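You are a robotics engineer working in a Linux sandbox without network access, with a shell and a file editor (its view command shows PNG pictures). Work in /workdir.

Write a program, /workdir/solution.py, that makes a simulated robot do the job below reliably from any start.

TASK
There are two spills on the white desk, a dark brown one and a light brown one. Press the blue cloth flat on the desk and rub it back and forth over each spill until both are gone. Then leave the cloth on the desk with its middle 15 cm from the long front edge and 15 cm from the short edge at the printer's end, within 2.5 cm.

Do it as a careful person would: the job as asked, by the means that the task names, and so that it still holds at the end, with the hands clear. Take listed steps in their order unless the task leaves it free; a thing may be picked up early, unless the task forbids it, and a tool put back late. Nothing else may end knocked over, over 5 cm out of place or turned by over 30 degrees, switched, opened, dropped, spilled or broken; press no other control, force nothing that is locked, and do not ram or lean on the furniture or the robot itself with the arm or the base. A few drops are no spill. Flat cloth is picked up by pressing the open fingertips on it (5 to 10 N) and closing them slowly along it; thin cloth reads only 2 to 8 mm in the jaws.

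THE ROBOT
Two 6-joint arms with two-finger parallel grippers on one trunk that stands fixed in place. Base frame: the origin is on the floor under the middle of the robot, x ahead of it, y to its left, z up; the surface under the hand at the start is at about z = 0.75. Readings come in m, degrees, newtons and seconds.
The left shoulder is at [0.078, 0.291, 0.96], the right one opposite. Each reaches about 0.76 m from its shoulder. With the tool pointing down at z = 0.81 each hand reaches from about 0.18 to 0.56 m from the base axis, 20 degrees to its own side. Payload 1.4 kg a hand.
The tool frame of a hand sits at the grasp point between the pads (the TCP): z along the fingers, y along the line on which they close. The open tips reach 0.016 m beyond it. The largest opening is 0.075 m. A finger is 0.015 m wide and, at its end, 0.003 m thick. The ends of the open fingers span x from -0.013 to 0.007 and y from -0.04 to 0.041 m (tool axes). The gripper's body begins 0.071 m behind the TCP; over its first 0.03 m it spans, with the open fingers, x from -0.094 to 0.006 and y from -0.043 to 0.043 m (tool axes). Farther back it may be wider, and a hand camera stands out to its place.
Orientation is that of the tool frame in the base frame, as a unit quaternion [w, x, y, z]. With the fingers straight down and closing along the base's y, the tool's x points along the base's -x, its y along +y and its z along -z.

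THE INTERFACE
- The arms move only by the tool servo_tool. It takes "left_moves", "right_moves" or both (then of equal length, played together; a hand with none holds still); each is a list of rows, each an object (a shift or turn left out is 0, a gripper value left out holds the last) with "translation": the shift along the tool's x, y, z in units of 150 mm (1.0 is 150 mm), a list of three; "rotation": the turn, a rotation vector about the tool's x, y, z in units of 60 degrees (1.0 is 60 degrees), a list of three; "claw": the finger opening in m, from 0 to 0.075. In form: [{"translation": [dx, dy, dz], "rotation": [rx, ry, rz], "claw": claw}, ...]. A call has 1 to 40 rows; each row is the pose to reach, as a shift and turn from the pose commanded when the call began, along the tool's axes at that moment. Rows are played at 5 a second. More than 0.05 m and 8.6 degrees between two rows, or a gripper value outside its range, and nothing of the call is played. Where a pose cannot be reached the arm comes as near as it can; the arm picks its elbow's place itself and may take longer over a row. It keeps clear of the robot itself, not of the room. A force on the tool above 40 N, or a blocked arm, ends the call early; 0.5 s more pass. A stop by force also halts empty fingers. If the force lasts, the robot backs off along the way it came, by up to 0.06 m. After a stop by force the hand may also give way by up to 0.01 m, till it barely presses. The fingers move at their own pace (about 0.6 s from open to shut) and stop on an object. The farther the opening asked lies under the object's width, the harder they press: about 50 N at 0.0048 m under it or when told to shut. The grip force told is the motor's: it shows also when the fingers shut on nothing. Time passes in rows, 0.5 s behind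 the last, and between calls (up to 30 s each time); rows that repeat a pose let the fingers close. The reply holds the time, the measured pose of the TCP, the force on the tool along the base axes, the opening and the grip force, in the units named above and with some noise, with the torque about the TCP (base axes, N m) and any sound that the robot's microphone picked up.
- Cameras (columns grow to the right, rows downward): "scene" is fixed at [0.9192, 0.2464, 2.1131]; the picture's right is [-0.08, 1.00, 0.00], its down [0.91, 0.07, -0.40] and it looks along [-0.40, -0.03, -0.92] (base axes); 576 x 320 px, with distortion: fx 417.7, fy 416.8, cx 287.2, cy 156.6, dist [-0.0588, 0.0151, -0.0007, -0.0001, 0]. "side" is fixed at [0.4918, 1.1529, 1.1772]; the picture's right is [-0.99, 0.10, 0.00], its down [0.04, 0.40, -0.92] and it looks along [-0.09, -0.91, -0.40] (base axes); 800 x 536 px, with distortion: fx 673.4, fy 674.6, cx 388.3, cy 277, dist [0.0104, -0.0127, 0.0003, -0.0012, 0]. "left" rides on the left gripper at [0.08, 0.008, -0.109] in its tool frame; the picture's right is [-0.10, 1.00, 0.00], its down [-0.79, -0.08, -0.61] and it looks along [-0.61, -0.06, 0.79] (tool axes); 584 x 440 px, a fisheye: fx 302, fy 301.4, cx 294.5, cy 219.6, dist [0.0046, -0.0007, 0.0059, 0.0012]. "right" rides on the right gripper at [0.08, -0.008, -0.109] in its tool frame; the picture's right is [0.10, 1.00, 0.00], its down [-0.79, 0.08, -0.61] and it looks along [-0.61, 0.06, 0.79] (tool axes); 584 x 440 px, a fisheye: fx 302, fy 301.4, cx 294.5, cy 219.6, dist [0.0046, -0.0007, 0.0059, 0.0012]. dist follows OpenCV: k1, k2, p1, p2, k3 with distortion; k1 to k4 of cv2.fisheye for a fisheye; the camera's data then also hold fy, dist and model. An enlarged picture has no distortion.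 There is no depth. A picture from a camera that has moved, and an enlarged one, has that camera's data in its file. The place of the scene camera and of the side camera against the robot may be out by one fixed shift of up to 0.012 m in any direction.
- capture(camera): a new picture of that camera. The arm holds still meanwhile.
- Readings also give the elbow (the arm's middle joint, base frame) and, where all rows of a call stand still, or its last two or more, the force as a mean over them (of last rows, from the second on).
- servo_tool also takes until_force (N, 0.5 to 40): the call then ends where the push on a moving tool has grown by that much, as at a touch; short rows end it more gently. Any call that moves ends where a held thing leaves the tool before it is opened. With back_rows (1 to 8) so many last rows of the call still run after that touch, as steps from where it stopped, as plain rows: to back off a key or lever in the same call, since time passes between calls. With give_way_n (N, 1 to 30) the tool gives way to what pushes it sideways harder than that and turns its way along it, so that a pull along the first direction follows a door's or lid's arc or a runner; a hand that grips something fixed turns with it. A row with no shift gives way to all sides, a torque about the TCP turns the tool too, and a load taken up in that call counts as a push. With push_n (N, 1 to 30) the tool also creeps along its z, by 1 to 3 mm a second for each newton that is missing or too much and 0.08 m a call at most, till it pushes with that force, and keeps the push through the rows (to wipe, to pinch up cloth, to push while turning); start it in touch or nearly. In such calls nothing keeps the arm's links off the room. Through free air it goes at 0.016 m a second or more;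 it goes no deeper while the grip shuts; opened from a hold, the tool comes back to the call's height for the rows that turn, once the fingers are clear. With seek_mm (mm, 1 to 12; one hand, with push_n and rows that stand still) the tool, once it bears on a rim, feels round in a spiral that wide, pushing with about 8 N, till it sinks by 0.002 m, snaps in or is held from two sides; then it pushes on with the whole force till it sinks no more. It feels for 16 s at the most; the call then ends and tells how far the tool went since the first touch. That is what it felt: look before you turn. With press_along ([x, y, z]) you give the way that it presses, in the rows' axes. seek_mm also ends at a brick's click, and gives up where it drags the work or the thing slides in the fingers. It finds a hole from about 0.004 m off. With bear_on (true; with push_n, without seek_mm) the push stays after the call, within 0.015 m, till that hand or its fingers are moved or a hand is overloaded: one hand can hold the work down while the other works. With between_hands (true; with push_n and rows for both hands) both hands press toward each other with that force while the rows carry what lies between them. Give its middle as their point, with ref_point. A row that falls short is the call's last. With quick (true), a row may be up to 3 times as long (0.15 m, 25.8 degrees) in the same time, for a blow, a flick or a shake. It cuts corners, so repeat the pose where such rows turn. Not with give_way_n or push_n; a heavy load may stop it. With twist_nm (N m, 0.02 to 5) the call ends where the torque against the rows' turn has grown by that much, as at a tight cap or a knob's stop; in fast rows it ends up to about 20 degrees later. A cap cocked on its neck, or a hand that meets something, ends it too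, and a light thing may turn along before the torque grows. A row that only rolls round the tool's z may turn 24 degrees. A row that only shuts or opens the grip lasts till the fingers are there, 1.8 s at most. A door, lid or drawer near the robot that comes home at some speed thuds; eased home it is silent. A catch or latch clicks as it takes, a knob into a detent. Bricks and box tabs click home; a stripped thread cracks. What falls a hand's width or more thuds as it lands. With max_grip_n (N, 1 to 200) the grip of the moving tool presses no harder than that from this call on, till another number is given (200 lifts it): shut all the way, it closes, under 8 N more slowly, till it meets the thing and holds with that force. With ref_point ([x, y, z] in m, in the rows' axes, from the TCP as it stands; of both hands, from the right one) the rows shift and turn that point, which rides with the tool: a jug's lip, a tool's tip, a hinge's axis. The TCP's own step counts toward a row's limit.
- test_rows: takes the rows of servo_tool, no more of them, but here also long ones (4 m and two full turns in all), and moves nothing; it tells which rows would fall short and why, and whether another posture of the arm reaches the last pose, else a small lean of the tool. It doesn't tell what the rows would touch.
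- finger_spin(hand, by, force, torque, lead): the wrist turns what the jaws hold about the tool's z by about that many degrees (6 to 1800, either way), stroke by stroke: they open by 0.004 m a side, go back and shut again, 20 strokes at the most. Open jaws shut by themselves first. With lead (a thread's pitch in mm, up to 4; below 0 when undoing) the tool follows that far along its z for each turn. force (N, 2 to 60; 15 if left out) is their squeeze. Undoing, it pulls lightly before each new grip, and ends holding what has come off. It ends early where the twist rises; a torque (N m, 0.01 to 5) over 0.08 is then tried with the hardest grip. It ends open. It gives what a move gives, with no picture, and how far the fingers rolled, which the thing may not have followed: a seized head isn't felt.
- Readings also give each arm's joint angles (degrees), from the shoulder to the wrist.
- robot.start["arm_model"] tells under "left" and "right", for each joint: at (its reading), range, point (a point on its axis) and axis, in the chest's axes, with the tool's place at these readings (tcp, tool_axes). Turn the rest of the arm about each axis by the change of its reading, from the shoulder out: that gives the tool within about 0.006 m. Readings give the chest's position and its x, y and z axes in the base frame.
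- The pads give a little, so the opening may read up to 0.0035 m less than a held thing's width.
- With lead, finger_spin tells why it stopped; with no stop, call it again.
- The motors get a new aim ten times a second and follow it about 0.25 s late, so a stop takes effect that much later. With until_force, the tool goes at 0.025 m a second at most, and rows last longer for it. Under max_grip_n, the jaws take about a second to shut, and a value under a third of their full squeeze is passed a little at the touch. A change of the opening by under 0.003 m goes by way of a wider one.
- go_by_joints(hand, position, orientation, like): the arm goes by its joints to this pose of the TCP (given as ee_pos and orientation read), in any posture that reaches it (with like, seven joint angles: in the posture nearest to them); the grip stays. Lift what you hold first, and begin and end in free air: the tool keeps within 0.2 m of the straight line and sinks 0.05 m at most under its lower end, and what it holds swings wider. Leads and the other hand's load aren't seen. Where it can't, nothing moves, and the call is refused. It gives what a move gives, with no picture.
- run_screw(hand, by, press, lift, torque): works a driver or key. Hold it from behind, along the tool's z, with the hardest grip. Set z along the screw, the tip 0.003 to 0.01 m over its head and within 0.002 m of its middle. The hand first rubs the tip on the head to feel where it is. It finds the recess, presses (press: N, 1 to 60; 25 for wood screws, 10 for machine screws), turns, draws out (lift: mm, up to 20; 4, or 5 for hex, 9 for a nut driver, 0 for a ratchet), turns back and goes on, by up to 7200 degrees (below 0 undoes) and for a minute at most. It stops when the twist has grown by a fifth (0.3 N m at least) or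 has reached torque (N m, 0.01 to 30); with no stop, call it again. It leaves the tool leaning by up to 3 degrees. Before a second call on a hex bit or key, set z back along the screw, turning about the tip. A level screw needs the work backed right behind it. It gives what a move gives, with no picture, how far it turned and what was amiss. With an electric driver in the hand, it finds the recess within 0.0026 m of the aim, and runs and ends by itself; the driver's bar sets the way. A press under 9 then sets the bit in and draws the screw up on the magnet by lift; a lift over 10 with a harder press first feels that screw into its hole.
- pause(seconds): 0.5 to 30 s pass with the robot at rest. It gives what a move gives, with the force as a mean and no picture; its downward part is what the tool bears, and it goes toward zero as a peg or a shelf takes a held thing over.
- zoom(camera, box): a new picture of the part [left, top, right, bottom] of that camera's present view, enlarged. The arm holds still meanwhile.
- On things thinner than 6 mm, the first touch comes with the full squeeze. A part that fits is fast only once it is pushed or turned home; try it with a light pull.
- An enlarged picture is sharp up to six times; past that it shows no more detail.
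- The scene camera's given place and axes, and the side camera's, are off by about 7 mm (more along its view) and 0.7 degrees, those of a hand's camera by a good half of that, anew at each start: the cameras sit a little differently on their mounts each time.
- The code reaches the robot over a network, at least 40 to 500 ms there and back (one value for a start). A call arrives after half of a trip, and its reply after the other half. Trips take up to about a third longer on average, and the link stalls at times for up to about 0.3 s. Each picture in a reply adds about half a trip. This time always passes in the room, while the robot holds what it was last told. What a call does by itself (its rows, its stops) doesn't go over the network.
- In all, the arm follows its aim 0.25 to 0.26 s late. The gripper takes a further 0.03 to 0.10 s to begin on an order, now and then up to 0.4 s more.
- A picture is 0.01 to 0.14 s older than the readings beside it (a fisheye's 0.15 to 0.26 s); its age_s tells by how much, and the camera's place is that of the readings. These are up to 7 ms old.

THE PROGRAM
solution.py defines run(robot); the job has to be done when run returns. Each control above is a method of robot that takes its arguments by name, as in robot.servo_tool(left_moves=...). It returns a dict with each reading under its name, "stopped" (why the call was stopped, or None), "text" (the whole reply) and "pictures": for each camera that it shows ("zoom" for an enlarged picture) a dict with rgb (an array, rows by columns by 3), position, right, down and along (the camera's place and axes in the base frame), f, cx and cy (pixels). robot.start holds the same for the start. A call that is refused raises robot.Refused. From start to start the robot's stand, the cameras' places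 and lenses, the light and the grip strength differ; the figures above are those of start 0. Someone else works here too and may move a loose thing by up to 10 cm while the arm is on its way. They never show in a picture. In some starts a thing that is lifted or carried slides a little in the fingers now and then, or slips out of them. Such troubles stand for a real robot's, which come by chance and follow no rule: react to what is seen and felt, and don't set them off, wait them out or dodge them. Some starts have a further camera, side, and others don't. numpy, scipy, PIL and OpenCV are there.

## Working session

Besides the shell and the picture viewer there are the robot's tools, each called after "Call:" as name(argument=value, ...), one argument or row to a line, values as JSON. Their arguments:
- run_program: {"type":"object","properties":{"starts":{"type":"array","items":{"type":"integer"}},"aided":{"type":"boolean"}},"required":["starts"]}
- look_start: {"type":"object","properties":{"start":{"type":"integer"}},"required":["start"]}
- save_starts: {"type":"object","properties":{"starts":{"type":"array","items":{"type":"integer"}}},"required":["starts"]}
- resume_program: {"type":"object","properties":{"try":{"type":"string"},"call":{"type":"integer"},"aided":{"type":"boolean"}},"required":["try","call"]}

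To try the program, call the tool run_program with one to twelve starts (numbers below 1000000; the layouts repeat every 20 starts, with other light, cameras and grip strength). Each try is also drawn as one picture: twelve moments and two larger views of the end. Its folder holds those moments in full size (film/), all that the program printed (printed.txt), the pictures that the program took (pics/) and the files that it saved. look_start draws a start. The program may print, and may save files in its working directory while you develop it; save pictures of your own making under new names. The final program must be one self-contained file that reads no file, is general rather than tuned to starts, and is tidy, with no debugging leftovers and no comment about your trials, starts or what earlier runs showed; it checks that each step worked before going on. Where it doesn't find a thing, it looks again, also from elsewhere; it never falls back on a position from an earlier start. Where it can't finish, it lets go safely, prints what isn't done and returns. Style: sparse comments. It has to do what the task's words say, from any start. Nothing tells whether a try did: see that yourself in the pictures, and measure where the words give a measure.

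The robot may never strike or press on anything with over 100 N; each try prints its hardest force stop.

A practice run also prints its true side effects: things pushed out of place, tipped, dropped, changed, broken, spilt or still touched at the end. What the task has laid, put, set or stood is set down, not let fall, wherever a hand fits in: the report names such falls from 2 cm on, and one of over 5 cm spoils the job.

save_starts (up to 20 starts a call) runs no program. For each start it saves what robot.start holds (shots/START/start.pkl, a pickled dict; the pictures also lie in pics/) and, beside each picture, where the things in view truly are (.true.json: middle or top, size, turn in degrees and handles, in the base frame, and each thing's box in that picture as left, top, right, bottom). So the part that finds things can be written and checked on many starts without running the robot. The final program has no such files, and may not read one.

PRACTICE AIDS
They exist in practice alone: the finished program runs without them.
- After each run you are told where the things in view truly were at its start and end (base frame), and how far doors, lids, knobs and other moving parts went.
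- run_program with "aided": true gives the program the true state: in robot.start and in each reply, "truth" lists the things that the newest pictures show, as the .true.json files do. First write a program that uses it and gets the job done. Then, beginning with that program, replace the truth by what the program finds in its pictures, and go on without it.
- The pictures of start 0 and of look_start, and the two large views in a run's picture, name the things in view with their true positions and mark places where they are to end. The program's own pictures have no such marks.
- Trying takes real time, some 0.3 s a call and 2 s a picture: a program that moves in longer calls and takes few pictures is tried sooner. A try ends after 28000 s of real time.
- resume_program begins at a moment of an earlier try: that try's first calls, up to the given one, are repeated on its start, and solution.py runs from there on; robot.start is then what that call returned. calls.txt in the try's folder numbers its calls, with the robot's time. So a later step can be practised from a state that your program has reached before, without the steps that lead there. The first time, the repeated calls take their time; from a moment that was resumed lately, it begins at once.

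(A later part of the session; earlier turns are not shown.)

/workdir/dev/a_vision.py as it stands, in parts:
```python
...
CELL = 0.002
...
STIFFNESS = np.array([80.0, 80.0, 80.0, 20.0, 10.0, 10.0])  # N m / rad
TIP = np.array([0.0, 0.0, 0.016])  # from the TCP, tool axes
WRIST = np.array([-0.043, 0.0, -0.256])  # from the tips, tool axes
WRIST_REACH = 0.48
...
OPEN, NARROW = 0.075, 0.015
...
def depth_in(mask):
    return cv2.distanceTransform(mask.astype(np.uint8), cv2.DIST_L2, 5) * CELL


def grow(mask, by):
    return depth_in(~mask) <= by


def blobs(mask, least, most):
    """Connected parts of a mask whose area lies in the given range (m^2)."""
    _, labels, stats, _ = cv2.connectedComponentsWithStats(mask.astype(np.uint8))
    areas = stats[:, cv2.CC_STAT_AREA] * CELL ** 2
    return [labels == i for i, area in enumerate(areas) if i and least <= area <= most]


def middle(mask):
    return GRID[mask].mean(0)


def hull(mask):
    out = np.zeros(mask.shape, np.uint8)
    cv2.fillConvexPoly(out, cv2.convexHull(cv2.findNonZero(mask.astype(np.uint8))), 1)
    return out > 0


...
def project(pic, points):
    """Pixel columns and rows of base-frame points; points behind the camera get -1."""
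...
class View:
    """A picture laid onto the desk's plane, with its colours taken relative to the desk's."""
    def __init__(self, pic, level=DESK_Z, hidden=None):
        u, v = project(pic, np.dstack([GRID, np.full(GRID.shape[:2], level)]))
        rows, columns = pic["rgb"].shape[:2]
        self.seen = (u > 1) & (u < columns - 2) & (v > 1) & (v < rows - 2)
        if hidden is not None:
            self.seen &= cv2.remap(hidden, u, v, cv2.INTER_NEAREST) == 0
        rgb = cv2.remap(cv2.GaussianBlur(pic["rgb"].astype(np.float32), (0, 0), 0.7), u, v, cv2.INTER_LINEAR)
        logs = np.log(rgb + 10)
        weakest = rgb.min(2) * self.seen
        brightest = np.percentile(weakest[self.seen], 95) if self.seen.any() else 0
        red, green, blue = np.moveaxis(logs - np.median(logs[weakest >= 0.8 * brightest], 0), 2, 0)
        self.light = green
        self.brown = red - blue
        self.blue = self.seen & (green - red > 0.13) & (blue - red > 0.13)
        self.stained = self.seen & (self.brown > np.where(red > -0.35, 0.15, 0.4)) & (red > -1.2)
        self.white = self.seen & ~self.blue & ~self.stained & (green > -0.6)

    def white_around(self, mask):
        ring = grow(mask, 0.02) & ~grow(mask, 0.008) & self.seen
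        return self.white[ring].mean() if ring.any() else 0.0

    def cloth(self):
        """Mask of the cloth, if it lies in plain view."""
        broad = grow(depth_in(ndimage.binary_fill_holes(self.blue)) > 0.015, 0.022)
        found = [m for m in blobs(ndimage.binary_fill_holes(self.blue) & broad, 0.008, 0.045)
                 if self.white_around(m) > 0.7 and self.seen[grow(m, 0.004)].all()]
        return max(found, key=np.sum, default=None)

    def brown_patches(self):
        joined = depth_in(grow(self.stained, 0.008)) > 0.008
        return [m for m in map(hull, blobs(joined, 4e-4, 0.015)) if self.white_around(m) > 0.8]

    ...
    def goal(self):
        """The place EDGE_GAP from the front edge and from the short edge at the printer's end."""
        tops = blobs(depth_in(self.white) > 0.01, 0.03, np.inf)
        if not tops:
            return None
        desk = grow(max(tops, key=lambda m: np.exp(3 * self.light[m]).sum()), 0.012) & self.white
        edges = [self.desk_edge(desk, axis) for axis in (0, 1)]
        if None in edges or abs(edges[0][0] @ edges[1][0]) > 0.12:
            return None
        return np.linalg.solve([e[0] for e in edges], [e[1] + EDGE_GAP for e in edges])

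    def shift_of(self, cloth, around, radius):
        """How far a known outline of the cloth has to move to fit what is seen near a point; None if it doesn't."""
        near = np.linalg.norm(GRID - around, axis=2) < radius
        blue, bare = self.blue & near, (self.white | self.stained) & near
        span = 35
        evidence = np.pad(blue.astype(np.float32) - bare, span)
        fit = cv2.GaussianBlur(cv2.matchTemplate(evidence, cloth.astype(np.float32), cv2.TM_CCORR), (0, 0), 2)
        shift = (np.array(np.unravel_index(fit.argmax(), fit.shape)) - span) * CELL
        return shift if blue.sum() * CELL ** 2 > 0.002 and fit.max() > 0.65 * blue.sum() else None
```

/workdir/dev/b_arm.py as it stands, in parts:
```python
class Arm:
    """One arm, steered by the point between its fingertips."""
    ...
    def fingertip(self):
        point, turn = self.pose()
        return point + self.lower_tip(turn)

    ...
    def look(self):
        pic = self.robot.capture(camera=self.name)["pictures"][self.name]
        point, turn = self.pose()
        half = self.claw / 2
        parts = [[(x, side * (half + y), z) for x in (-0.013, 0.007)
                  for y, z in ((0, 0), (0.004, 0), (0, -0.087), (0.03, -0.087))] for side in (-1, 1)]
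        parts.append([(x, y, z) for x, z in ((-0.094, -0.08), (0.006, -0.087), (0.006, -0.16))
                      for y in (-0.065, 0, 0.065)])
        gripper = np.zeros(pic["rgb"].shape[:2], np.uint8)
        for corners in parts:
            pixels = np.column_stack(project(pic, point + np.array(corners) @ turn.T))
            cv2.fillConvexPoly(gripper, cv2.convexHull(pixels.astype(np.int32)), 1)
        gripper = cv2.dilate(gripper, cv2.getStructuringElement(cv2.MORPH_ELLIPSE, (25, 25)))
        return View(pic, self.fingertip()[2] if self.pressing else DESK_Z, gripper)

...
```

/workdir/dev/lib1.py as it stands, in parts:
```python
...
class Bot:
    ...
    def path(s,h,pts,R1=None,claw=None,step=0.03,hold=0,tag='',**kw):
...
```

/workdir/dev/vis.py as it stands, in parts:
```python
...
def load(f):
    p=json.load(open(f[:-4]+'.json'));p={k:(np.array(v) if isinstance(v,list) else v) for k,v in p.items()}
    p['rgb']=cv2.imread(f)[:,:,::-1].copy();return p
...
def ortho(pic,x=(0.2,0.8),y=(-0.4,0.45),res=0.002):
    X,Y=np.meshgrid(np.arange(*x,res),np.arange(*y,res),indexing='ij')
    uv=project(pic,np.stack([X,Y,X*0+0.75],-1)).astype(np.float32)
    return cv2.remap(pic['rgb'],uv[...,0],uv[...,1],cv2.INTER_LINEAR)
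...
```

```bash
cd /workdir && cat dev/c_job.py; cat dev/z_debug.py; cat dev/mk.sh; cat dev/mont.py; cat dev/vis.py; ls runs
```

```text
def leading_spot(cloth, way, farthest=0.1):
    """The spot farthest ahead of the cloth's middle that is still well inside its edge."""
    spots = middle(cloth) + np.arange(0, farthest, CELL)[:, None] * way
    depth = ndimage.map_coordinates(depth_in(cloth), ((spots - ORIGIN) / CELL).T, order=1)
    return spots[depth >= min(0.024, depth.max())][-1]


class Job:
    def __init__(self, robot):
        self.robot = robot
        self.arms = [Arm(robot, "left"), Arm(robot, "right")]
        self.spills = []  # each one's mask in the overview, and its shift in the close view
        self.dirty = []
        self.clean = False
        self.miss = None

    def park(self):
        for arm in sorted(self.arms, key=lambda a: not a.pressing):
            arm.park()

    def nearest(self, place):
        return min(self.arms, key=lambda arm: arm.radius(place))

    def close_view(self, place, height=0.17):
        arm = self.nearest(place)
        for other in self.arms:
            other.lift() if other is arm else other.park()
        return arm.look_at(place, height)

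    def views(self):
        """The overview first; then, for as long as they are asked for, the hands' views along the desk."""
        self.park()
        for _ in range(2):
            yield View(self.robot.capture(camera="scene")["pictures"]["scene"])
        for x in (0.42, 0.55):
            for y in (-0.2, -0.05, 0.1, 0.3, 0.5):
                yield self.close_view(np.array([x, y]), 0.22)

    def find(self, what, *finders):
        for view in self.views():
            found = [finder(view) for finder in finders]
            if all(f is not None for f in found):
                return found
        raise Trouble(f"{what} could not be found")

    def find_cloth(self):
        return self.find("the cloth", View.cloth)[0]

    def find_spills(self):
        """Brown patches that keep their outline when seen from elsewhere lie flat on the desk."""
        for view in self.views():
            for patch in sorted(view.brown_patches(), key=lambda m: middle(m)[0]):
                place = middle(patch)
                if (self.nearest(place).radius(place) > FULL_REACH
                        or any(np.linalg.norm(place - middle(m)) < 0.07 for m, _ in self.spills)):
                    continue
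                for other in self.close_view(place).brown_patches():
                    shift = middle(other) - place
                    moved = shifted(patch, shift)
                    if np.linalg.norm(shift) < 0.07 and (moved & other).sum() > 0.65 * (moved | other).sum():
                        self.spills.append((patch, shift))
                        self.dirty.append(patch)
                        break
                if len(self.spills) == 2:
                    return
        if not self.spills:
            raise Trouble("no spill could be found")

    def pull(self, cloth, target):
        """Slide the cloth by its leading edge toward a target, as far as one hand can take it."""
        move = target - middle(cloth)
        spot = leading_spot(cloth, unit(move))
        options = []
        for arm in self.arms:
            places = np.linspace(spot, spot + move, 21) + arm.offset
            radii = np.array([arm.radius(p) for p in places])
            share = (np.cumprod(radii <= max(EASY_REACH, radii[0])).sum() - 1) / 20
            if radii[0] < FULL_REACH and share > 0.1:
                options.append((share, -radii.max(), arm))
        if options:
            share, _, arm = max(options, key=lambda option: option[:2])
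            move = move * share
        else:
            arm = self.nearest(middle(cloth))
            move = 0.1 * unit(arm.base - middle(cloth))
            spot = leading_spot(cloth, unit(move))
        # With its camera turned to the side the hand can lean farther and so reach farther.
        spin = -90 * np.sign(arm.base[1]) if arm.radius(spot + arm.offset) > FULL_REACH else 0
        arm.set_stance(arm.bearing(max(spot, spot + move, key=arm.radius)), NARROW, spin=spin)
        self.take(arm, cloth, spot)
        arm.slide(arm.place + move, min(0.05, np.linalg.norm(move)))
        arm.lift()

    def take(self, arm, cloth, spot):
        for other in self.arms:
            if other is not arm:
                other.park()
        self.miss = None
        arm.press_cloth(cloth, spot)

    def bring(self, target, good_enough):
        for _ in range(6):
            cloth = self.find_cloth()
            if good_enough(middle(cloth)):
                return cloth
            self.pull(cloth, target)
        raise Trouble("the cloth does not follow the hand")

    def wipe(self, stain):
        """Slide the pressed cloth onto a stain and rub it back and forth along the desk."""
        place, half = middle(stain), np.ptp(GRID[stain], axis=0) / 2
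        arm = self.nearest(place)
        side = 1.0 if middle(self.find_cloth())[1] < place[1] else -1.0
        beside = place - [0, side * (half[1] + 0.11)]
        reach = max(EASY_REACH, arm.radius(beside) + 0.02)
        cloth = self.bring(beside, lambda at: abs(at[0] - place[0]) < 0.025 and arm.radius(at) < reach)
        # The open hand rocks onto whichever finger leads, so that the cloth is always pulled and never pushed.
        arm.set_stance(0, OPEN, rock=-side * ROCK_DEG)
        self.take(arm, cloth, leading_spot(cloth, np.array([0, side]), 0.052))
        centre = place + arm.place - middle(cloth)
        stroke, lane = max(0.04, half[1] + 0.008), max(0.01, half[0] - 0.022)
        for across in (0, -lane, 0, lane):
            for way in (side, -side):
                arm.rock = -way * ROCK_DEG
                arm.slide(centre + [across, way * stroke], 0.03)
            if not arm.on_cloth(arm.look()):
                raise Trouble("the cloth slipped from under the fingers")
        arm.lift()

    def inspect(self):
        """What is left at and around the spills' places, as a list of masks."""
        left = np.zeros(GRID.shape[:2], bool)
        for patch, shift in self.spills:
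            view, was = self.close_view(middle(patch)), shifted(patch, shift)
            if (view.white | view.stained)[was].mean() < 0.9:
                raise Trouble("a spill's place is hidden")
            left |= shifted(view.residue(grow(was, 0.11)), -shift)
        return [hull(m & left) for m in blobs(grow(left, 0.025), 0, np.inf)]

    def clean_desk(self):
        goal, = self.find("the desk's corner", View.goal)
        for _ in range(4):
            while self.dirty:
                cloth = middle(self.find_cloth())
                self.dirty.sort(key=lambda m: np.linalg.norm(middle(m) - cloth))
                self.wipe(self.dirty[0])
                self.dirty.pop(0)
            self.bring(goal, lambda at: np.linalg.norm(at - goal) < 0.04)
            self.dirty = self.inspect()
            if not self.dirty:
                self.clean = True
                return

    def leave_cloth(self):
        for allowed in (0.008, 0.008, 0.01, 0.012, 0.015, 0.018, np.inf):
            cloth, goal = self.find("the cloth by the desk's corner", View.cloth, View.goal)
            self.miss = np.linalg.norm(goal - middle(cloth))
            if self.miss < allowed:
                return
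            self.pull(cloth, goal)

    def attempt(self, step, tries):
        for _ in range(tries):
            try:
                return step()
            except (Trouble, self.robot.Refused) as trouble:
                print(f"{step.__name__}: {trouble}")

    def report(self):
        if len(self.spills) < 2:
            print(f"Not done: only {len(self.spills)} of the two spills were found.")
        if self.spills:
            print("No trace is left where the cloth wiped." if self.clean else "Not done: the desk is not clean.")
        if self.miss is None:
            print("Not done: the cloth is not known to lie at its place.")
        else:
            verdict = "The" if self.miss < GOAL_TOLERANCE else "Not done: the"
            print(f"{verdict} cloth's middle lies {1000 * self.miss:.0f} mm from its place.")


def run(robot):
    job = Job(robot)
    job.attempt(job.find_spills, 2)
    if job.spills:
        job.attempt(job.clean_desk, 6)
        job.attempt(job.leave_cloth, 4)
    job.attempt(job.park, 3)
    job.report()


def _log(*a):
    print(*a, file=open('log.txt', 'a'))
_mm = lambda v: 'None' if v is None else ','.join('%d' % x for x in np.round(np.array(v) * 1000))
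def _ct(L):
    for t in L.get('truth', []):
        if t['name'] == 'cleaning cloth':
            k = np.array(t['own_corners']); d = k[2] - k[1] + k[3] - k[0]
            return f"| {_mm(t['centre'][:2])} o{t['lies_open']} y{np.degrees(np.arctan2(d[1], d[0])):.0f}"
    return ''
def _wrap(cls, name, show):
    f = getattr(cls, name)
    def g(self, *a, **k):
        r = f(self, *a, **k); _log(name, show(self, r, *a)); return r
    g.__name__ = name
    setattr(cls, name, g)
_st = lambda s, r, *a: f"{s.name[0]} t{s.readings['time_s']:.0f} want {_mm(s.place)} at {_mm(s.pose()[0])} F{s.readings[s.name + '_ft_force'][2]} {_ct(s.readings)}"
for _n in ('press', 'slide', 'hover'): _wrap(Arm, _n, _st)
_wrap(View, 'shift_of', lambda s, r, *a: _mm(r))
_wrap(View, 'goal', lambda s, r, *a: _mm(r))
_wrap(View, 'cloth', lambda s, r, *a: 'None' if r is None else _mm(middle(r)) + ' a%d' % (r.sum() * .04))
_wrap(View, 'brown_patches', lambda s, r, *a: [_mm(middle(m)) + ' a%d' % (m.sum() * .04) for m in r])
_wrap(Job, 'inspect', lambda s, r, *a: [_mm(middle(m)) + ' a%.1f' % (m.sum() * .04) for m in r])
cd /workdir; cat dev/a_vision.py dev/b_arm.py dev/c_job.py $@ > solution.py; python3 -c "import solution"
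import sys,glob,cv2,numpy as np,os
cols=int(sys.argv[1]);w=int(sys.argv[2]);fs=sys.argv[3:]
h=int(w*0.72);ims=[]
for f in fs:
    im=cv2.imread(f);s=min(w/im.shape[1],h/im.shape[0]);im=cv2.resize(im,None,fx=s,fy=s,interpolation=cv2.INTER_AREA if s<1 else cv2.INTER_CUBIC)[:h,:w]
    o=np.zeros((h,w,3),np.uint8);o[:im.shape[0],:im.shape[1]]=im
    p=f.split('/')
    cv2.putText(o,(p[1]+' ' if len(p)>2 else '')+p[-1][:-4],(4,16),0,0.5,(0,255,255),1);ims.append(o)
while len(ims)%cols: ims.append(np.zeros((h,w,3),np.uint8))
cv2.imwrite('/workdir/m.png',np.vstack([np.hstack(ims[i:i+cols]) for i in range(0,len(ims),cols)]))
import numpy as np,cv2,json
def load(f):
    p=json.load(open(f[:-4]+'.json'));p={k:(np.array(v) if isinstance(v,list) else v) for k,v in p.items()}
    p['rgb']=cv2.imread(f)[:,:,::-1].copy();return p
def project(pic,P):
    d=P-pic['position'];x,y,z=d@pic['right'],d@pic['down'],d@pic['along']
    k=pic.get('dist')
    if pic.get('model')=='fisheye':
        r=np.hypot(x,y)+1e-9;t=np.arctan2(r,z);s=t*(1+k[0]*t**2+k[1]*t**4+k[2]*t**6+k[3]*t**8)/r;u,v=x*s,y*s
    else:
        u,v=x/z,y/z
        if k is not None:
            r=u*u+v*v;s=1+k[0]*r+k[1]*r*r+k[4]*r**3
            u,v=u*s+2*k[2]*u*v+k[3]*(r+2*u*u),v*s+k[2]*(r+2*v*v)+2*k[3]*u*v
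    return np.stack([u*pic['f']+pic['cx'],v*pic.get('fy',pic['f'])+pic['cy']],-1)
def ortho(pic,x=(0.2,0.8),y=(-0.4,0.45),res=0.002):
    X,Y=np.meshgrid(np.arange(*x,res),np.arange(*y,res),indexing='ij')
    uv=project(pic,np.stack([X,Y,X*0+0.75],-1)).astype(np.float32)
    return cv2.remap(pic['rgb'],uv[...,0],uv[...,1],cv2.INTER_LINEAR)
def chroma(rgb,s=1.5,g=1500):
    f=cv2.GaussianBlur(rgb.astype(np.float32)+1,(0,0),s)
    c=np.log(f[...,0]/f[...,2]);m=np.median(c[f[...,0]>110])
    return np.clip(128+(c-m)*g,0,255).astype(np.uint8)
002_start0
003_start0
004_start0
005_start0
005_start3
005_start6
005_start9
006_start0
006_start3
006_start9
008_start1
```

```bash
cd /workdir && cat runs/008_start1/log.txt | cut -c1-110 | head -150; ls runs/008_start1/pics | grep png | tr '\n' ' '; cat dev/t_vis.py
```

```text
hover l t3 want 270,450 at 267,448,950 F-1.8 | 688,-122 o1.0 y5
hover r t6 want 270,-450 at 268,-448,949 F-1.8 | 688,-122 o1.0 y5
brown_patches ['457,10 a30', '456,192 a36', '662,184 a29']
hover l t8 want 398,208 at 397,208,919 F1.2 | 688,-122 o1.0 y5
brown_patches ['459,202 a32', '465,29 a26']
hover l t10 want 399,52 at 399,53,922 F-1.1 | 688,-122 o1.0 y5
brown_patches ['460,201 a30', '463,27 a27', '879,-272 a40']
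hover l t14 want 270,450 at 269,448,949 F-2.0 | 688,-122 o1.0 y5
goal 463,-184
cloth 676,-134 a259
cloth 676,-134 a259
cloth 676,-134 a259
hover r t18 want 618,-134 at 620,-136,826 F-0.9 | 688,-122 o1.0 y5
shift_of 18,20
press r t21 want 636,-114 at 638,-116,756 F6.2 | 690,-122 o1.0 y5
shift_of 12,18
slide r t27 want 417,-114 at 415,-112,752 F7.2 | 468,-118 o1.0 y5
hover r t32 want 270,-450 at 268,-450,949 F-2.8 | 468,-118 o1.0 y5
cloth 453,-130 a260
hover l t36 want 453,-117 at 453,-118,825 F0.3 | 468,-118 o1.0 y5
shift_of 12,12
press l t39 want 465,-105 at 460,-103,757 F7.7 | 468,-118 o1.0 y5
shift_of 16,8
press l t44 want 474,-111 at 473,-110,758 F7.4 | 469,-119 o1.0 y4
shift_of 0,6
press l t49 want 449,-111 at 447,-106,757 F6.9 | 469,-117 o1.0 y4
shift_of 18,8
hover l t55 want 270,450 at 267,448,948 F-3.1 | 467,-115 o1.0 y5
goal 463,-184
cloth 453,-128 a260
cloth 453,-128 a260
cloth 453,-128 a261
hover l t60 want 453,-115 at 452,-115,824 F0.3 | 467,-115 o1.0 y5
shift_of 12,12
press l t63 want 465,-103 at 461,-101,757 F7.3 | 467,-115 o1.0 y5
shift_of 16,8
press l t68 want 473,-109 at 470,-105,757 F6.5 | 467,-113 o1.0 y5
shift_of -2,8
press l t72 want 453,-110 at 452,-106,758 F6.4 | 467,-113 o1.0 y5
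shift_of 14,10
slide l t80 want 456,70 at 463,71,756 F5.1 | 438,59 o1.0 y-46
slide l t84 want 456,-14 at 451,-26,756 F4.3 | 426,-31 o1.0 y-41
slide l t88 want 446,70 at 455,70,756 F5.5 | 425,60 o1.0 y-46
slide l t92 want 446,-14 at 442,-23,756 F6.0 | 415,-25 o1.0 y-44
slide l t96 want 456,70 at 463,71,755 F6.0 | 427,67 o0.99 y-56
slide l t100 want 456,-14 at 452,-25,756 F5.1 | 419,-20 o1.0 y-55
slide l t104 want 466,70 at 473,73,755 F6.5 | 436,70 o0.98 y-57
slide l t107 want 466,-14 at 462,-26,756 F4.3 | 430,-18 o1.0 y-61
hover l t113 want 270,450 at 270,450,950 F-0.3 | 430,-18 o1.0 y-60
cloth None
cloth None
hover r t116 want 362,-216 at 362,-216,970 F-3.0 | 430,-18 o1.0 y-60
cloth None
hover r t117 want 371,-84 at 368,-85,970 F-2.7 | 430,-18 o1.0 y-60
cloth 433,-9 a249
hover r t120 want 270,-450 at 264,-448,951 F-3.0 | 430,-18 o1.0 y-60
cloth None
cloth None
hover r t123 want 362,-216 at 359,-217,970 F-2.2 | 430,-18 o1.0 y-60
cloth None
hover r t125 want 371,-84 at 371,-85,972 F-2.8 | 430,-18 o1.0 y-60
cloth 433,-9 a248
hover r t128 want 270,-450 at 267,-450,948 F-2.8 | 430,-18 o1.0 y-60
cloth None
cloth None
hover r t131 want 362,-216 at 361,-216,970 F1.2 | 430,-18 o1.0 y-60
cloth None
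hover r t132 want 371,-84 at 371,-83,972 F-3.7 | 430,-18 o1.0 y-60
cloth 433,-9 a248
hover r t136 want 270,-450 at 266,-448,949 F-0.4 | 430,-18 o1.0 y-60
hover l t139 want 447,14 at 446,16,822 F-0.7 | 430,-18 o1.0 y-60
shift_of -8,-12
press l t142 want 425,-8 at 422,-3,756 F7.8 | 429,-18 o1.0 y-60
shift_of -10,-16
press l t147 want 426,-18 at 425,-13,757 F7.0 | 429,-18 o1.0 y-60
shift_of -10,-16
slide l t157 want 449,226 at 457,230,755 F6.9 | 430,224 o0.95 y-104
slide l t161 want 449,140 at 446,132,755 F5.5 | 422,142 o0.97 y-99
slide l t165 want 439,226 at 447,229,755 F5.8 | 423,223 o0.94 y-99
slide l t169 want 439,140 at 437,133,755 F5.3 | 416,145 o0.96 y-92
slide l t173 want 449,226 at 456,230,755 F7.1 | 428,229 o0.93 y-99
slide l t177 want 449,140 at 446,132,755 F5.3 | 423,149 o0.96 y-97
slide l t182 want 459,226 at 466,227,755 F4.5 | 437,228 o0.91 y-99
slide l t185 want 459,140 at 457,132,755 F5.0 | 434,151 o0.95 y-99
hover l t190 want 270,450 at 268,452,946 F-1.6 | 434,152 o0.95 y-99
cloth 417,143 a225
hover r t194 want 437,103 at 439,103,827 F-1.1 | 434,152 o0.95 y-99
shift_of 14,22
press r t198 want 439,107 at 439,105,756 F5.4 | 434,152 o0.95 y-99
shift_of 10,14
slide r t207 want 485,-220 at 487,-221,752 F6.3 | 468,-164 o0.94 y-90
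hover r t212 want 270,-450 at 268,-448,945 F-1.5 | 468,-164 o0.94 y-90
cloth 451,-177 a218
hover l t214 want 398,208 at 394,209,921 F-2.3 | 468,-164 o0.94 y-90
hover l t216 want 399,52 at 401,53,922 F-1.5 | 468,-164 o0.94 y-90
inspect ['473,198 a1.6']
hover l t220 want 270,450 at 269,451,948 F-0.7 | 468,-164 o0.94 y-90
cloth 451,-177 a217
cloth 452,-177 a217
cloth 452,-177 a217
hover l t225 want 446,-143 at 448,-139,827 F-0.3 | 468,-164 o0.94 y-90
shift_of 10,16
press l t228 want 466,-111 at 463,-110,752 F7.3 | 468,-164 o0.93 y-90
shift_of 12,16
slide l t236 want 487,144 at 494,144,750 F6.7 | 479,77 o0.92 y-110
hover l t240 want 270,450 at 267,450,947 F-2.2 | 479,77 o0.92 y-110
cloth 463,68 a217
hover l t244 want 475,97 at 474,100,822 F-0.2 | 479,77 o0.92 y-110
shift_of 10,8
press l t247 want 473,89 at 470,95,756 F6.9 | 479,77 o0.92 y-110
shift_of 10,4
press l t251 want 476,79 at 473,84,756 F6.3 | 479,77 o0.93 y-110
shift_of 10,6
slide l t259 want 486,249 at 494,256,754 F5.5 | 480,242 o0.93 y-145
slide l t262 want 486,169 at 486,162,754 F5.8 | 472,168 o0.9 y-137
slide l t266 want 476,249 at 485,254,754 F6.1 | 471,243 o0.94 y-137
slide l t270 want 476,169 at 475,162,754 F6.4 | 462,169 o0.9 y-127
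slide l t274 want 486,249 at 490,258,754 F6.8 | 472,248 o0.93 y-135
slide l t278 want 486,169 at 485,163,755 F5.7 | 468,174 o0.91 y-137
slide l t282 want 496,249 at 500,258,754 F6.4 | 479,250 o0.93 y-140
slide l t286 want 496,169 at 495,161,755 F7.0 | 477,174 o0.91 y-144
hover l t290 want 270,450 at 271,449,945 F-2.2 | 477,174 o0.91 y-144
cloth 463,166 a212
hover r t295 want 473,120 at 474,119,826 F-0.5 | 477,174 o0.91 y-144
shift_of 14,22
press r t298 want 477,128 at 478,126,758 F6.6 | 477,174 o0.91 y-144
shift_of 6,14
press r t303 want 468,122 at 468,120,757 F5.6 | 477,174 o0.91 y-144
shift_of 6,14
slide r t313 want 468,-228 at 471,-228,751 F7.4 | 462,-157 o0.94 y-133
hover r t317 want 270,-450 at 269,-450,947 F-2.6 | 462,-157 o0.93 y-133
cloth 447,-169 a219
hover l t320 want 398,208 at 396,208,921 F-0.5 | 462,-157 o0.93 y-133
hover l t322 want 399,52 at 400,54,923 F-1.9 | 462,-157 o0.93 y-133
inspect []
hover l t325 want 270,450 at 268,451,948 F-2.1 | 462,-157 o0.93 y-133
cloth 447,-169 a219
goal 463,-184
hover r t328 want 490,-189 at 488,-189,822 F0.6 | 462,-157 o0.93 y-133
shift_of 18,16
press r t331 want 502,-187 at 497,-189,751 F5.9 | 462,-157 o0.93 y-133
shift_of 16,14
slide r t334 want 518,-202 at 514,-205,751 F5.2 | 470,-167 o0.92 y-136
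hover r t338 want 270,-450 at 269,-447,945 F-2.0 | 469,-167 o0.92 y-136
cloth 454,-180 a215
goal 463,-184
hover r t341 want 520,-190 at 520,-193,824 F-0.7 | 469,-167 o0.92 y-136
shift_of 18,16
press r t344 want 522,-188 at 519,-190,752 F5.9 | 469,-167 o0.92 y-136
shift_of 14,16
000_left.png 000_right.png 000_scene.png 000_side.png 004_scene.png 006_left.png 008_left.png 011_scene.png 012_scene.png 013_scene.png 014_scene.png 016_right.png 020_right.png 026_scene.png 028_left.png 032_left.png 037_left.png 041_left.png 045_scene.png 046_scene.png 047_scene.png 048_scene.png 050_left.png 054_left.png 059_left.png 063_left.png 069_left.png 073_left.png 077_left.png 081_left.png 084_scene.png 085_scene.png 087_right.png 089_right.png 092_scene.png 093_scene.png 095_right.png 097_right.png 100_scene.png 101_scene.png 103_right.png 105_right.png 109_left.png 112_left.png 117_left.png 123_left.png 127_left.png 131_left.png 134_left.png 138_scene.png 140_right.png 143_right.png 152_scene.png 154_left.png 156_left.png 158_scene.png 159_scene.png 160_scene.png 162_left.png 165_left.png 172_scene.png 174_left.png 177_left.png 181_left.png 186_left.png 190_left.png 193_left.png 197_left.png 200_scene.png 202_right.png 205_right.png 209_right.png 217_scene.png 219_left.png 221_left.png 223_scene.png 225_right.png 228_right.png 232_scene.png 234_right.png 237_right.png 241_scene.png import sys,pickle,json,time;sys.path.insert(0,'dev')
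from a_vision import *
np.set_printoptions(suppress=True,linewidth=200)
mm=lambda v:'None' if v is None else '%d,%d'%tuple(np.round(v*1000))
for i in range(40):
    s=pickle.load(open(f'shots/{i}/start.pkl','rb'))
    th={t['name']:t for t in json.load(open(f'shots/{i}/pics/000_scene.true.json'))['things']}
    c=np.array(th['cleaning cloth']['centre'][:2]);g=np.array(th['desk right end']['top'][:2])+[-0.04,-0.35]
    t=time.time();v=View(s['pictures']['scene']);m=v.cloth();G=v.goal();P=v.brown_patches();t=time.time()-t
    r=View(s['pictures']['right']);Gr=r.goal()
    print(i,'S' if 'side' in s['pictures'] else '-','off',mm(middle(m)-c),'rel',mm(None if G is None else middle(m)-G-c+g),'hand',mm(None if Gr is None else Gr-g),' '.join(mm(middle(p)-G)+':%d'%(p.sum()*.04) for p in P))
print(t)
```

```bash
cd /workdir && R=runs/008_start1/pics; python3 dev/mont.py 3 520 $R/028_left.png $R/032_left.png $R/037_left.png $R/069_left.png $R/073_left.png $R/084_scene.png
```

```text
(no output)
```

View /workdir/m.png

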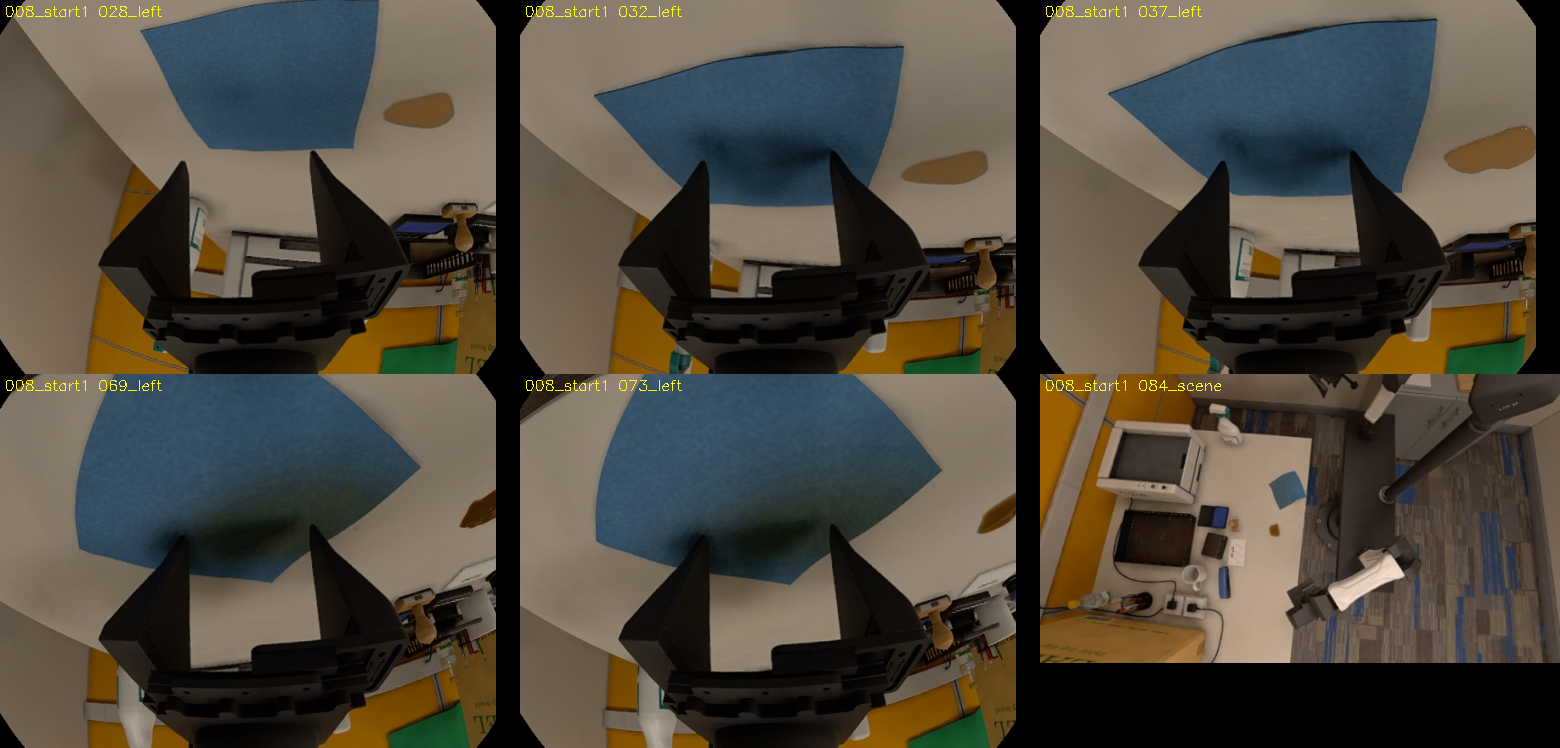

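```bash
cd /workdir && cat > /tmp/t1.py <<'E'
import sys;sys.path.insert(0,'dev')
from a_vision import *
from vis import load,ortho
p=load('runs/008_start1/pics/084_scene.png')
v=View(p)
o=ortho(p,(0.14,0.14+0.8199),(-0.6,0.7999))
m=np.zeros_like(o);m[v.white]=200;m[v.blue]=(0,0,255);m[v.stained]=(200,100,0)
cv2.imwrite('m.png',np.hstack([o,m])[:,:,::-1])
E
python3 /tmp/t1.py; cat runs/008_start1/pics/032_left.json; ls runs/008_start1 runs/008_start1/pics | head -30; sed -n 28,36p runs/008_start1/calls.txt | cut -c1-300
```

```text
{"position": [0.3355, -0.0838, 0.8363], "right": [0.0938, 0.9906, -0.0992], "down": [0.4626, 0.0449, 0.8854], "along": [0.8816, -0.1289, -0.454], "f": 302.0, "cx": 294.5, "cy": 219.6, "fy": 301.4, "dist": [0.0046, -0.0007, 0.0059, 0.0012], "model": "fisheye", "age_s": 0.193}runs/008_start1:
calls.txt
film
film.png
log.txt
pics
printed.txt
solution.py

runs/008_start1/pics:
000_left.json
000_left.png
000_right.json
000_right.png
000_scene.json
000_scene.png
000_side.json
000_side.png
004_scene.json
004_scene.png
006_left.json
006_left.png
008_left.json
008_left.png
011_scene.json
011_scene.png
012_scene.json
012_scene.png
013_scene.json
013_scene.png
28 40.9 s servo_tool
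29 43.1 s servo_tool
30 43.8 s servo_tool
31 43.9 s capture
32 45.6 s servo_tool
33 47.9 s servo_tool
34 48.7 s servo_tool
35 48.8 s capture
36 50.3 s servo_tool
```

View /workdir/m.png

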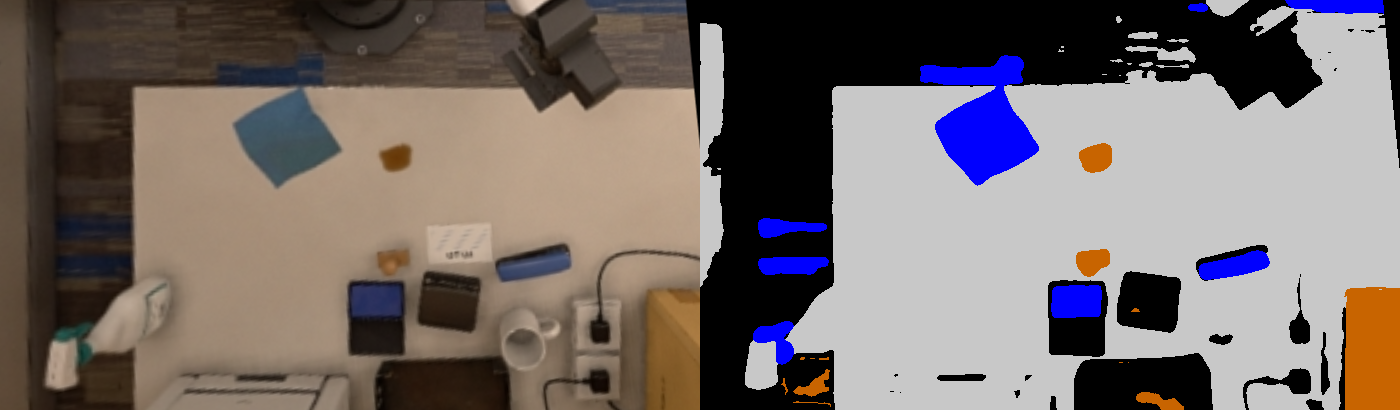

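```bash
cd /workdir && cat > /tmp/t2.py <<'E'
import sys,pickle;sys.path.insert(0,'dev')
from a_vision import *
ims=[]
for i in range(0,8):
    s=pickle.load(open(f'shots/{i}/start.pkl','rb'))
    p=s['pictures']['left']
    turn=Rotation.from_quat(np.roll(s['left_orientation'],-1)).as_matrix()
    pos=np.array(s['left_ee_pos'])
    print(i,((np.array(p['position'])-pos)@turn).round(4),(np.array(p['along'])@turn).round(3),(np.array(p['right'])@turn).round(3))
    im=cv2.resize(p['rgb'],None,fx=2,fy=2,interpolation=cv2.INTER_CUBIC)
    im=np.clip(255*(im/255.)**0.6,0,255).astype(np.uint8)
    for x,c in((0,(255,0,0)),(0.007,(0,255,0)),(-0.013,(0,0,255))):
        for y in(-.0375,.0375):
            u,v=project(p,pos+np.array([[x,y,0.016]])@turn.T)
            cv2.circle(im,(int(u[0]*2),int(v[0]*2)),3,c,-1)
    ims.append(im[280:520,380:820])
cv2.imwrite('m.png',np.vstack([np.hstack(ims[:4]),np.hstack(ims[4:])])[:,:,::-1])
E
python3 /tmp/t2.py
```

```text
0 [ 0.0809  0.0075 -0.1093] [-0.612 -0.059  0.789] [-0.097  0.995 -0.   ]
1 [ 0.0797  0.0072 -0.1092] [-0.609 -0.059  0.791] [-0.099  0.995 -0.002]
2 [ 0.0804  0.0086 -0.1092] [-0.609 -0.059  0.791] [-0.096  0.995 -0.   ]
3 [ 0.0795  0.0078 -0.1093] [-0.611 -0.058  0.789] [-0.098  0.995 -0.002]
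4 [ 0.0811  0.0079 -0.1093] [-0.608 -0.06   0.792] [-0.096  0.995  0.002]
5 [ 0.0797  0.0081 -0.1094] [-0.611 -0.058  0.79 ] [-0.096  0.995 -0.001]
6 [ 0.0789  0.0087 -0.1091] [-0.609 -0.06   0.791] [-0.098  0.995  0.   ]
7 [ 0.08    0.0084 -0.1093] [-0.608 -0.06   0.792] [-0.097  0.995  0.   ]
```

View /workdir/m.png

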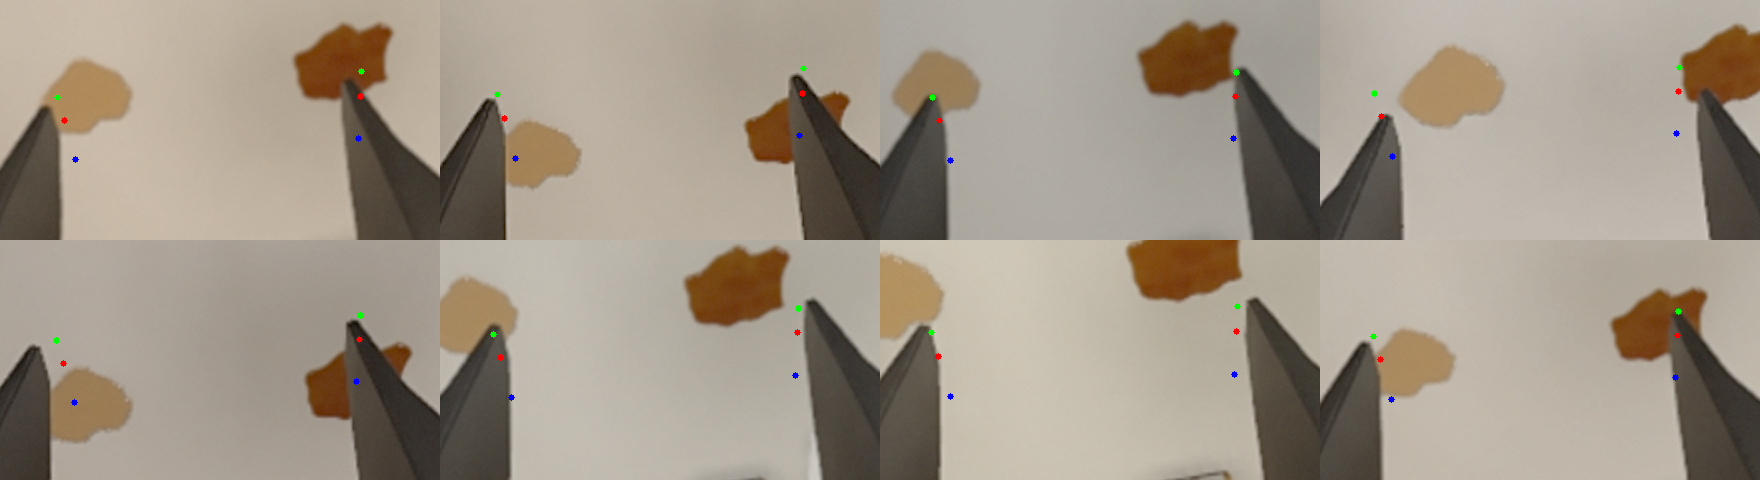

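```bash
cd /workdir && python3 - <<'E'
import re
a=open('dev/a_vision.py').read()
a=a.replace("TIP = np.array([0.0, 0.0, 0.016])","TIP = np.array([0.006, 0.0, 0.016])").replace("WRIST = np.array([-0.043, 0.0, -0.256])","WRIST = np.array([-0.049, 0.0, -0.256])")
a=a.replace("""        rgb = cv2.remap(cv2.GaussianBlur""","""        (ux, uy), (vx, vy) = np.gradient(u), np.gradient(v)
        self.detail = np.abs(ux * vy - uy * vx) * self.seen  # pixels per cell
        rgb = cv2.remap(cv2.GaussianBlur""")
old=a[a.index('    def cloth(self):'):a.index('    def brown_patches')]
a=a.replace(old,'''    def desk(self):
        """Mask of the bare desk top: the largest bright white area."""
        tops = blobs(depth_in(self.white) > 0.01, 0.02, np.inf)
        if not tops:
            return None
        return grow(max(tops, key=lambda m: np.exp(3 * self.light[m]).sum()), 0.012) & self.white

    def cloth(self):
        """Mask of the cloth, if it lies in plain view."""
        desk = self.desk()
        if desk is None:
            return None
        blue = ndimage.binary_fill_holes(self.blue & hull(desk))
        found = [m for m in blobs(blue & grow(depth_in(blue) > 0.015, 0.022), 0.008, 0.045)
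                 if self.white_around(m) > 0.6 and self.seen[grow(m, 0.004)].all()]
        return max(found, key=np.sum, default=None)

''')
old=a[a.index('        tops = blobs(depth_in(self.white) > 0.01, 0.03'):a.index('        edges = [self.desk_edge')]
a=a.replace(old,'''        desk = self.desk()
        if desk is None:
            return None
''')
old=a[a.index('        span = 35'):]
a=a.replace(old,'''        span = 35
        evidence = np.pad((blue.astype(np.float32) - bare) * self.detail, span)
        fit = cv2.GaussianBlur(cv2.matchTemplate(evidence, cloth.astype(np.float32), cv2.TM_CCORR), (0, 0), 2)
        shift = (np.array(np.unravel_index(fit.argmax(), fit.shape)) - span) * CELL
        return shift if blue.sum() * CELL ** 2 > 0.002 and fit.max() > 0.65 * self.detail[blue].sum() else None
''')
open('dev/a_vision.py','w').write(a)
b=open('dev/b_arm.py').read()
old=b[b.index('        parts = [[(x, side'):b.index('        gripper = np.zeros')]
b=b.replace(old,'''        parts = [[(x, side * (half + y), z) for x in (-0.019, 0.001)
                  for y, z in ((0, 0), (0.004, 0), (0, -0.087), (0.03, -0.087))] for side in (-1, 1)]
        parts.append([(x, y, z) for x, z in ((-0.1, -0.08), (0, -0.087), (0, -0.16)) for y in (-0.065, 0, 0.065)])
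''')
open('dev/b_arm.py','w').write(b)
E
sh dev/mk.sh
cat > dev/replay.py <<'E'
import sys,pickle;sys.path[:0]=['/workdir','/workdir/dev']
from solution import *
from vis import load,ortho
mm=lambda v:'None' if v is None else ','.join('%d'%x for x in np.round(np.array(v)*1000))
class Fake:
    def __init__(s,i): s.start=pickle.load(open(f'/workdir/shots/{i}/start.pkl','rb'))
    def capture(s,camera): return {'pictures':{camera:s.pic}}
def axes(p): return np.column_stack([p['right'],p['down'],p['along']])
def view(i,f,claw,rock,pressing):
    name=f.split('_')[-1][:-4];r=Fake(i);a=Arm(r,name);p0=r.start['pictures'][name];r.pic=p=load(f)
    D=axes(p)@np.linalg.inv(axes(p0));turn=D@a.home_pose[1];pos=p['position']+D@(np.array(r.start[name+'_ee_pos'])-p0['position'])
    a.readings={name+'_ee_pos':pos,name+'_orientation':np.roll(Rotation.from_matrix(turn).as_quat(),1)}
    a.claw,a.rock,a.pressing=claw,rock,pressing
    return a,a.look()
E
cat > /tmp/t3.py <<'E'
import sys;sys.path.insert(0,'/workdir/dev')
from replay import *
R='runs/008_start1/pics/'
print(mm(middle(View(load(R+'084_scene.png')).cloth())))
for sc,arm,claw,rock,ids in [(14,'right',NARROW,0,[16,20]),(26,'left',OPEN,-9,[28,32,37,41]),(48,'left',OPEN,-9,[50,54,59,63]),(84,'left',OPEN,-9,[109,112,117]),(138,'right',NARROW,0,[140,143]),(160,'left',NARROW,0,[162,165]),(172,'left',OPEN,-9,[174,177,181]),(200,'right',NARROW,0,[202,205,209]),(223,'right',NARROW,0,[225,228]),(232,'right',NARROW,0,[234,237])]:
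    c=View(load(R+'%03d_scene.png'%sc)).cloth();out=[]
    for k,i in enumerate(ids):
        a,v=view(1,R+'%03d_%s.png'%(i,arm),claw,rock,k>0)
        out.append(mm(v.shift_of(c,a.fingertip()[:2],0.105 if k else 0.14))+'/'+mm(v.shift_of(c,a.fingertip()[:2],0.14)))
    print(sc,arm,mm(middle(c)),out)
E
python3 /tmp/t3.py
```

```text
383,-31
14 right 676,-134 ['18,20/18,20', '18,20/18,20']
26 left 453,-130 ['16,12/16,12', '22,10/22,12', '24,10/24,10', '20,10/20,12']
48 left 453,-128 ['16,12/16,12', '20,12/20,12', '20,12/20,12', '18,12/18,14']
84 left 383,-31 ['14,8/14,8', '16,8/18,10', '16,8/16,10']
138 right 417,143 ['14,20/14,20', '12,16/12,16']
160 left 452,-177 ['10,14/10,14', '14,12/16,12']
172 left 463,68 ['12,8/12,8', '14,6/14,8', '14,6/14,8']
200 right 463,166 ['14,22/14,22', '10,16/10,16', '10,16/10,16']
223 right 447,-169 ['18,16/18,16', '18,14/16,14']
232 right 454,-180 ['18,16/18,16', '16,16/16,16']
```

```bash
cd /workdir && cat > /tmp/t1.py <<'E'
import sys;sys.path.insert(0,'/workdir/dev')
from replay import *
out=[]
for p in [load('runs/008_start1/pics/084_scene.png')]+[Fake(i).start['pictures']['scene'] for i in range(2,13)]:
    v=View(p)
    m=np.zeros((410,700,3),np.uint8);m[v.white]=120;m[v.desk()]=220;m[v.blue]=(0,0,255);m[v.stained]=(200,100,0);m[v.cloth()]=(0,200,255)
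    out.append(cv2.resize(m,None,fx=.55,fy=.55,interpolation=cv2.INTER_AREA))
cv2.imwrite('m.png',np.vstack([np.hstack(out[i:i+4]) for i in (0,4,8)])[:,:,::-1])
E
python3 /tmp/t1.py
```

```text
(no output)
```

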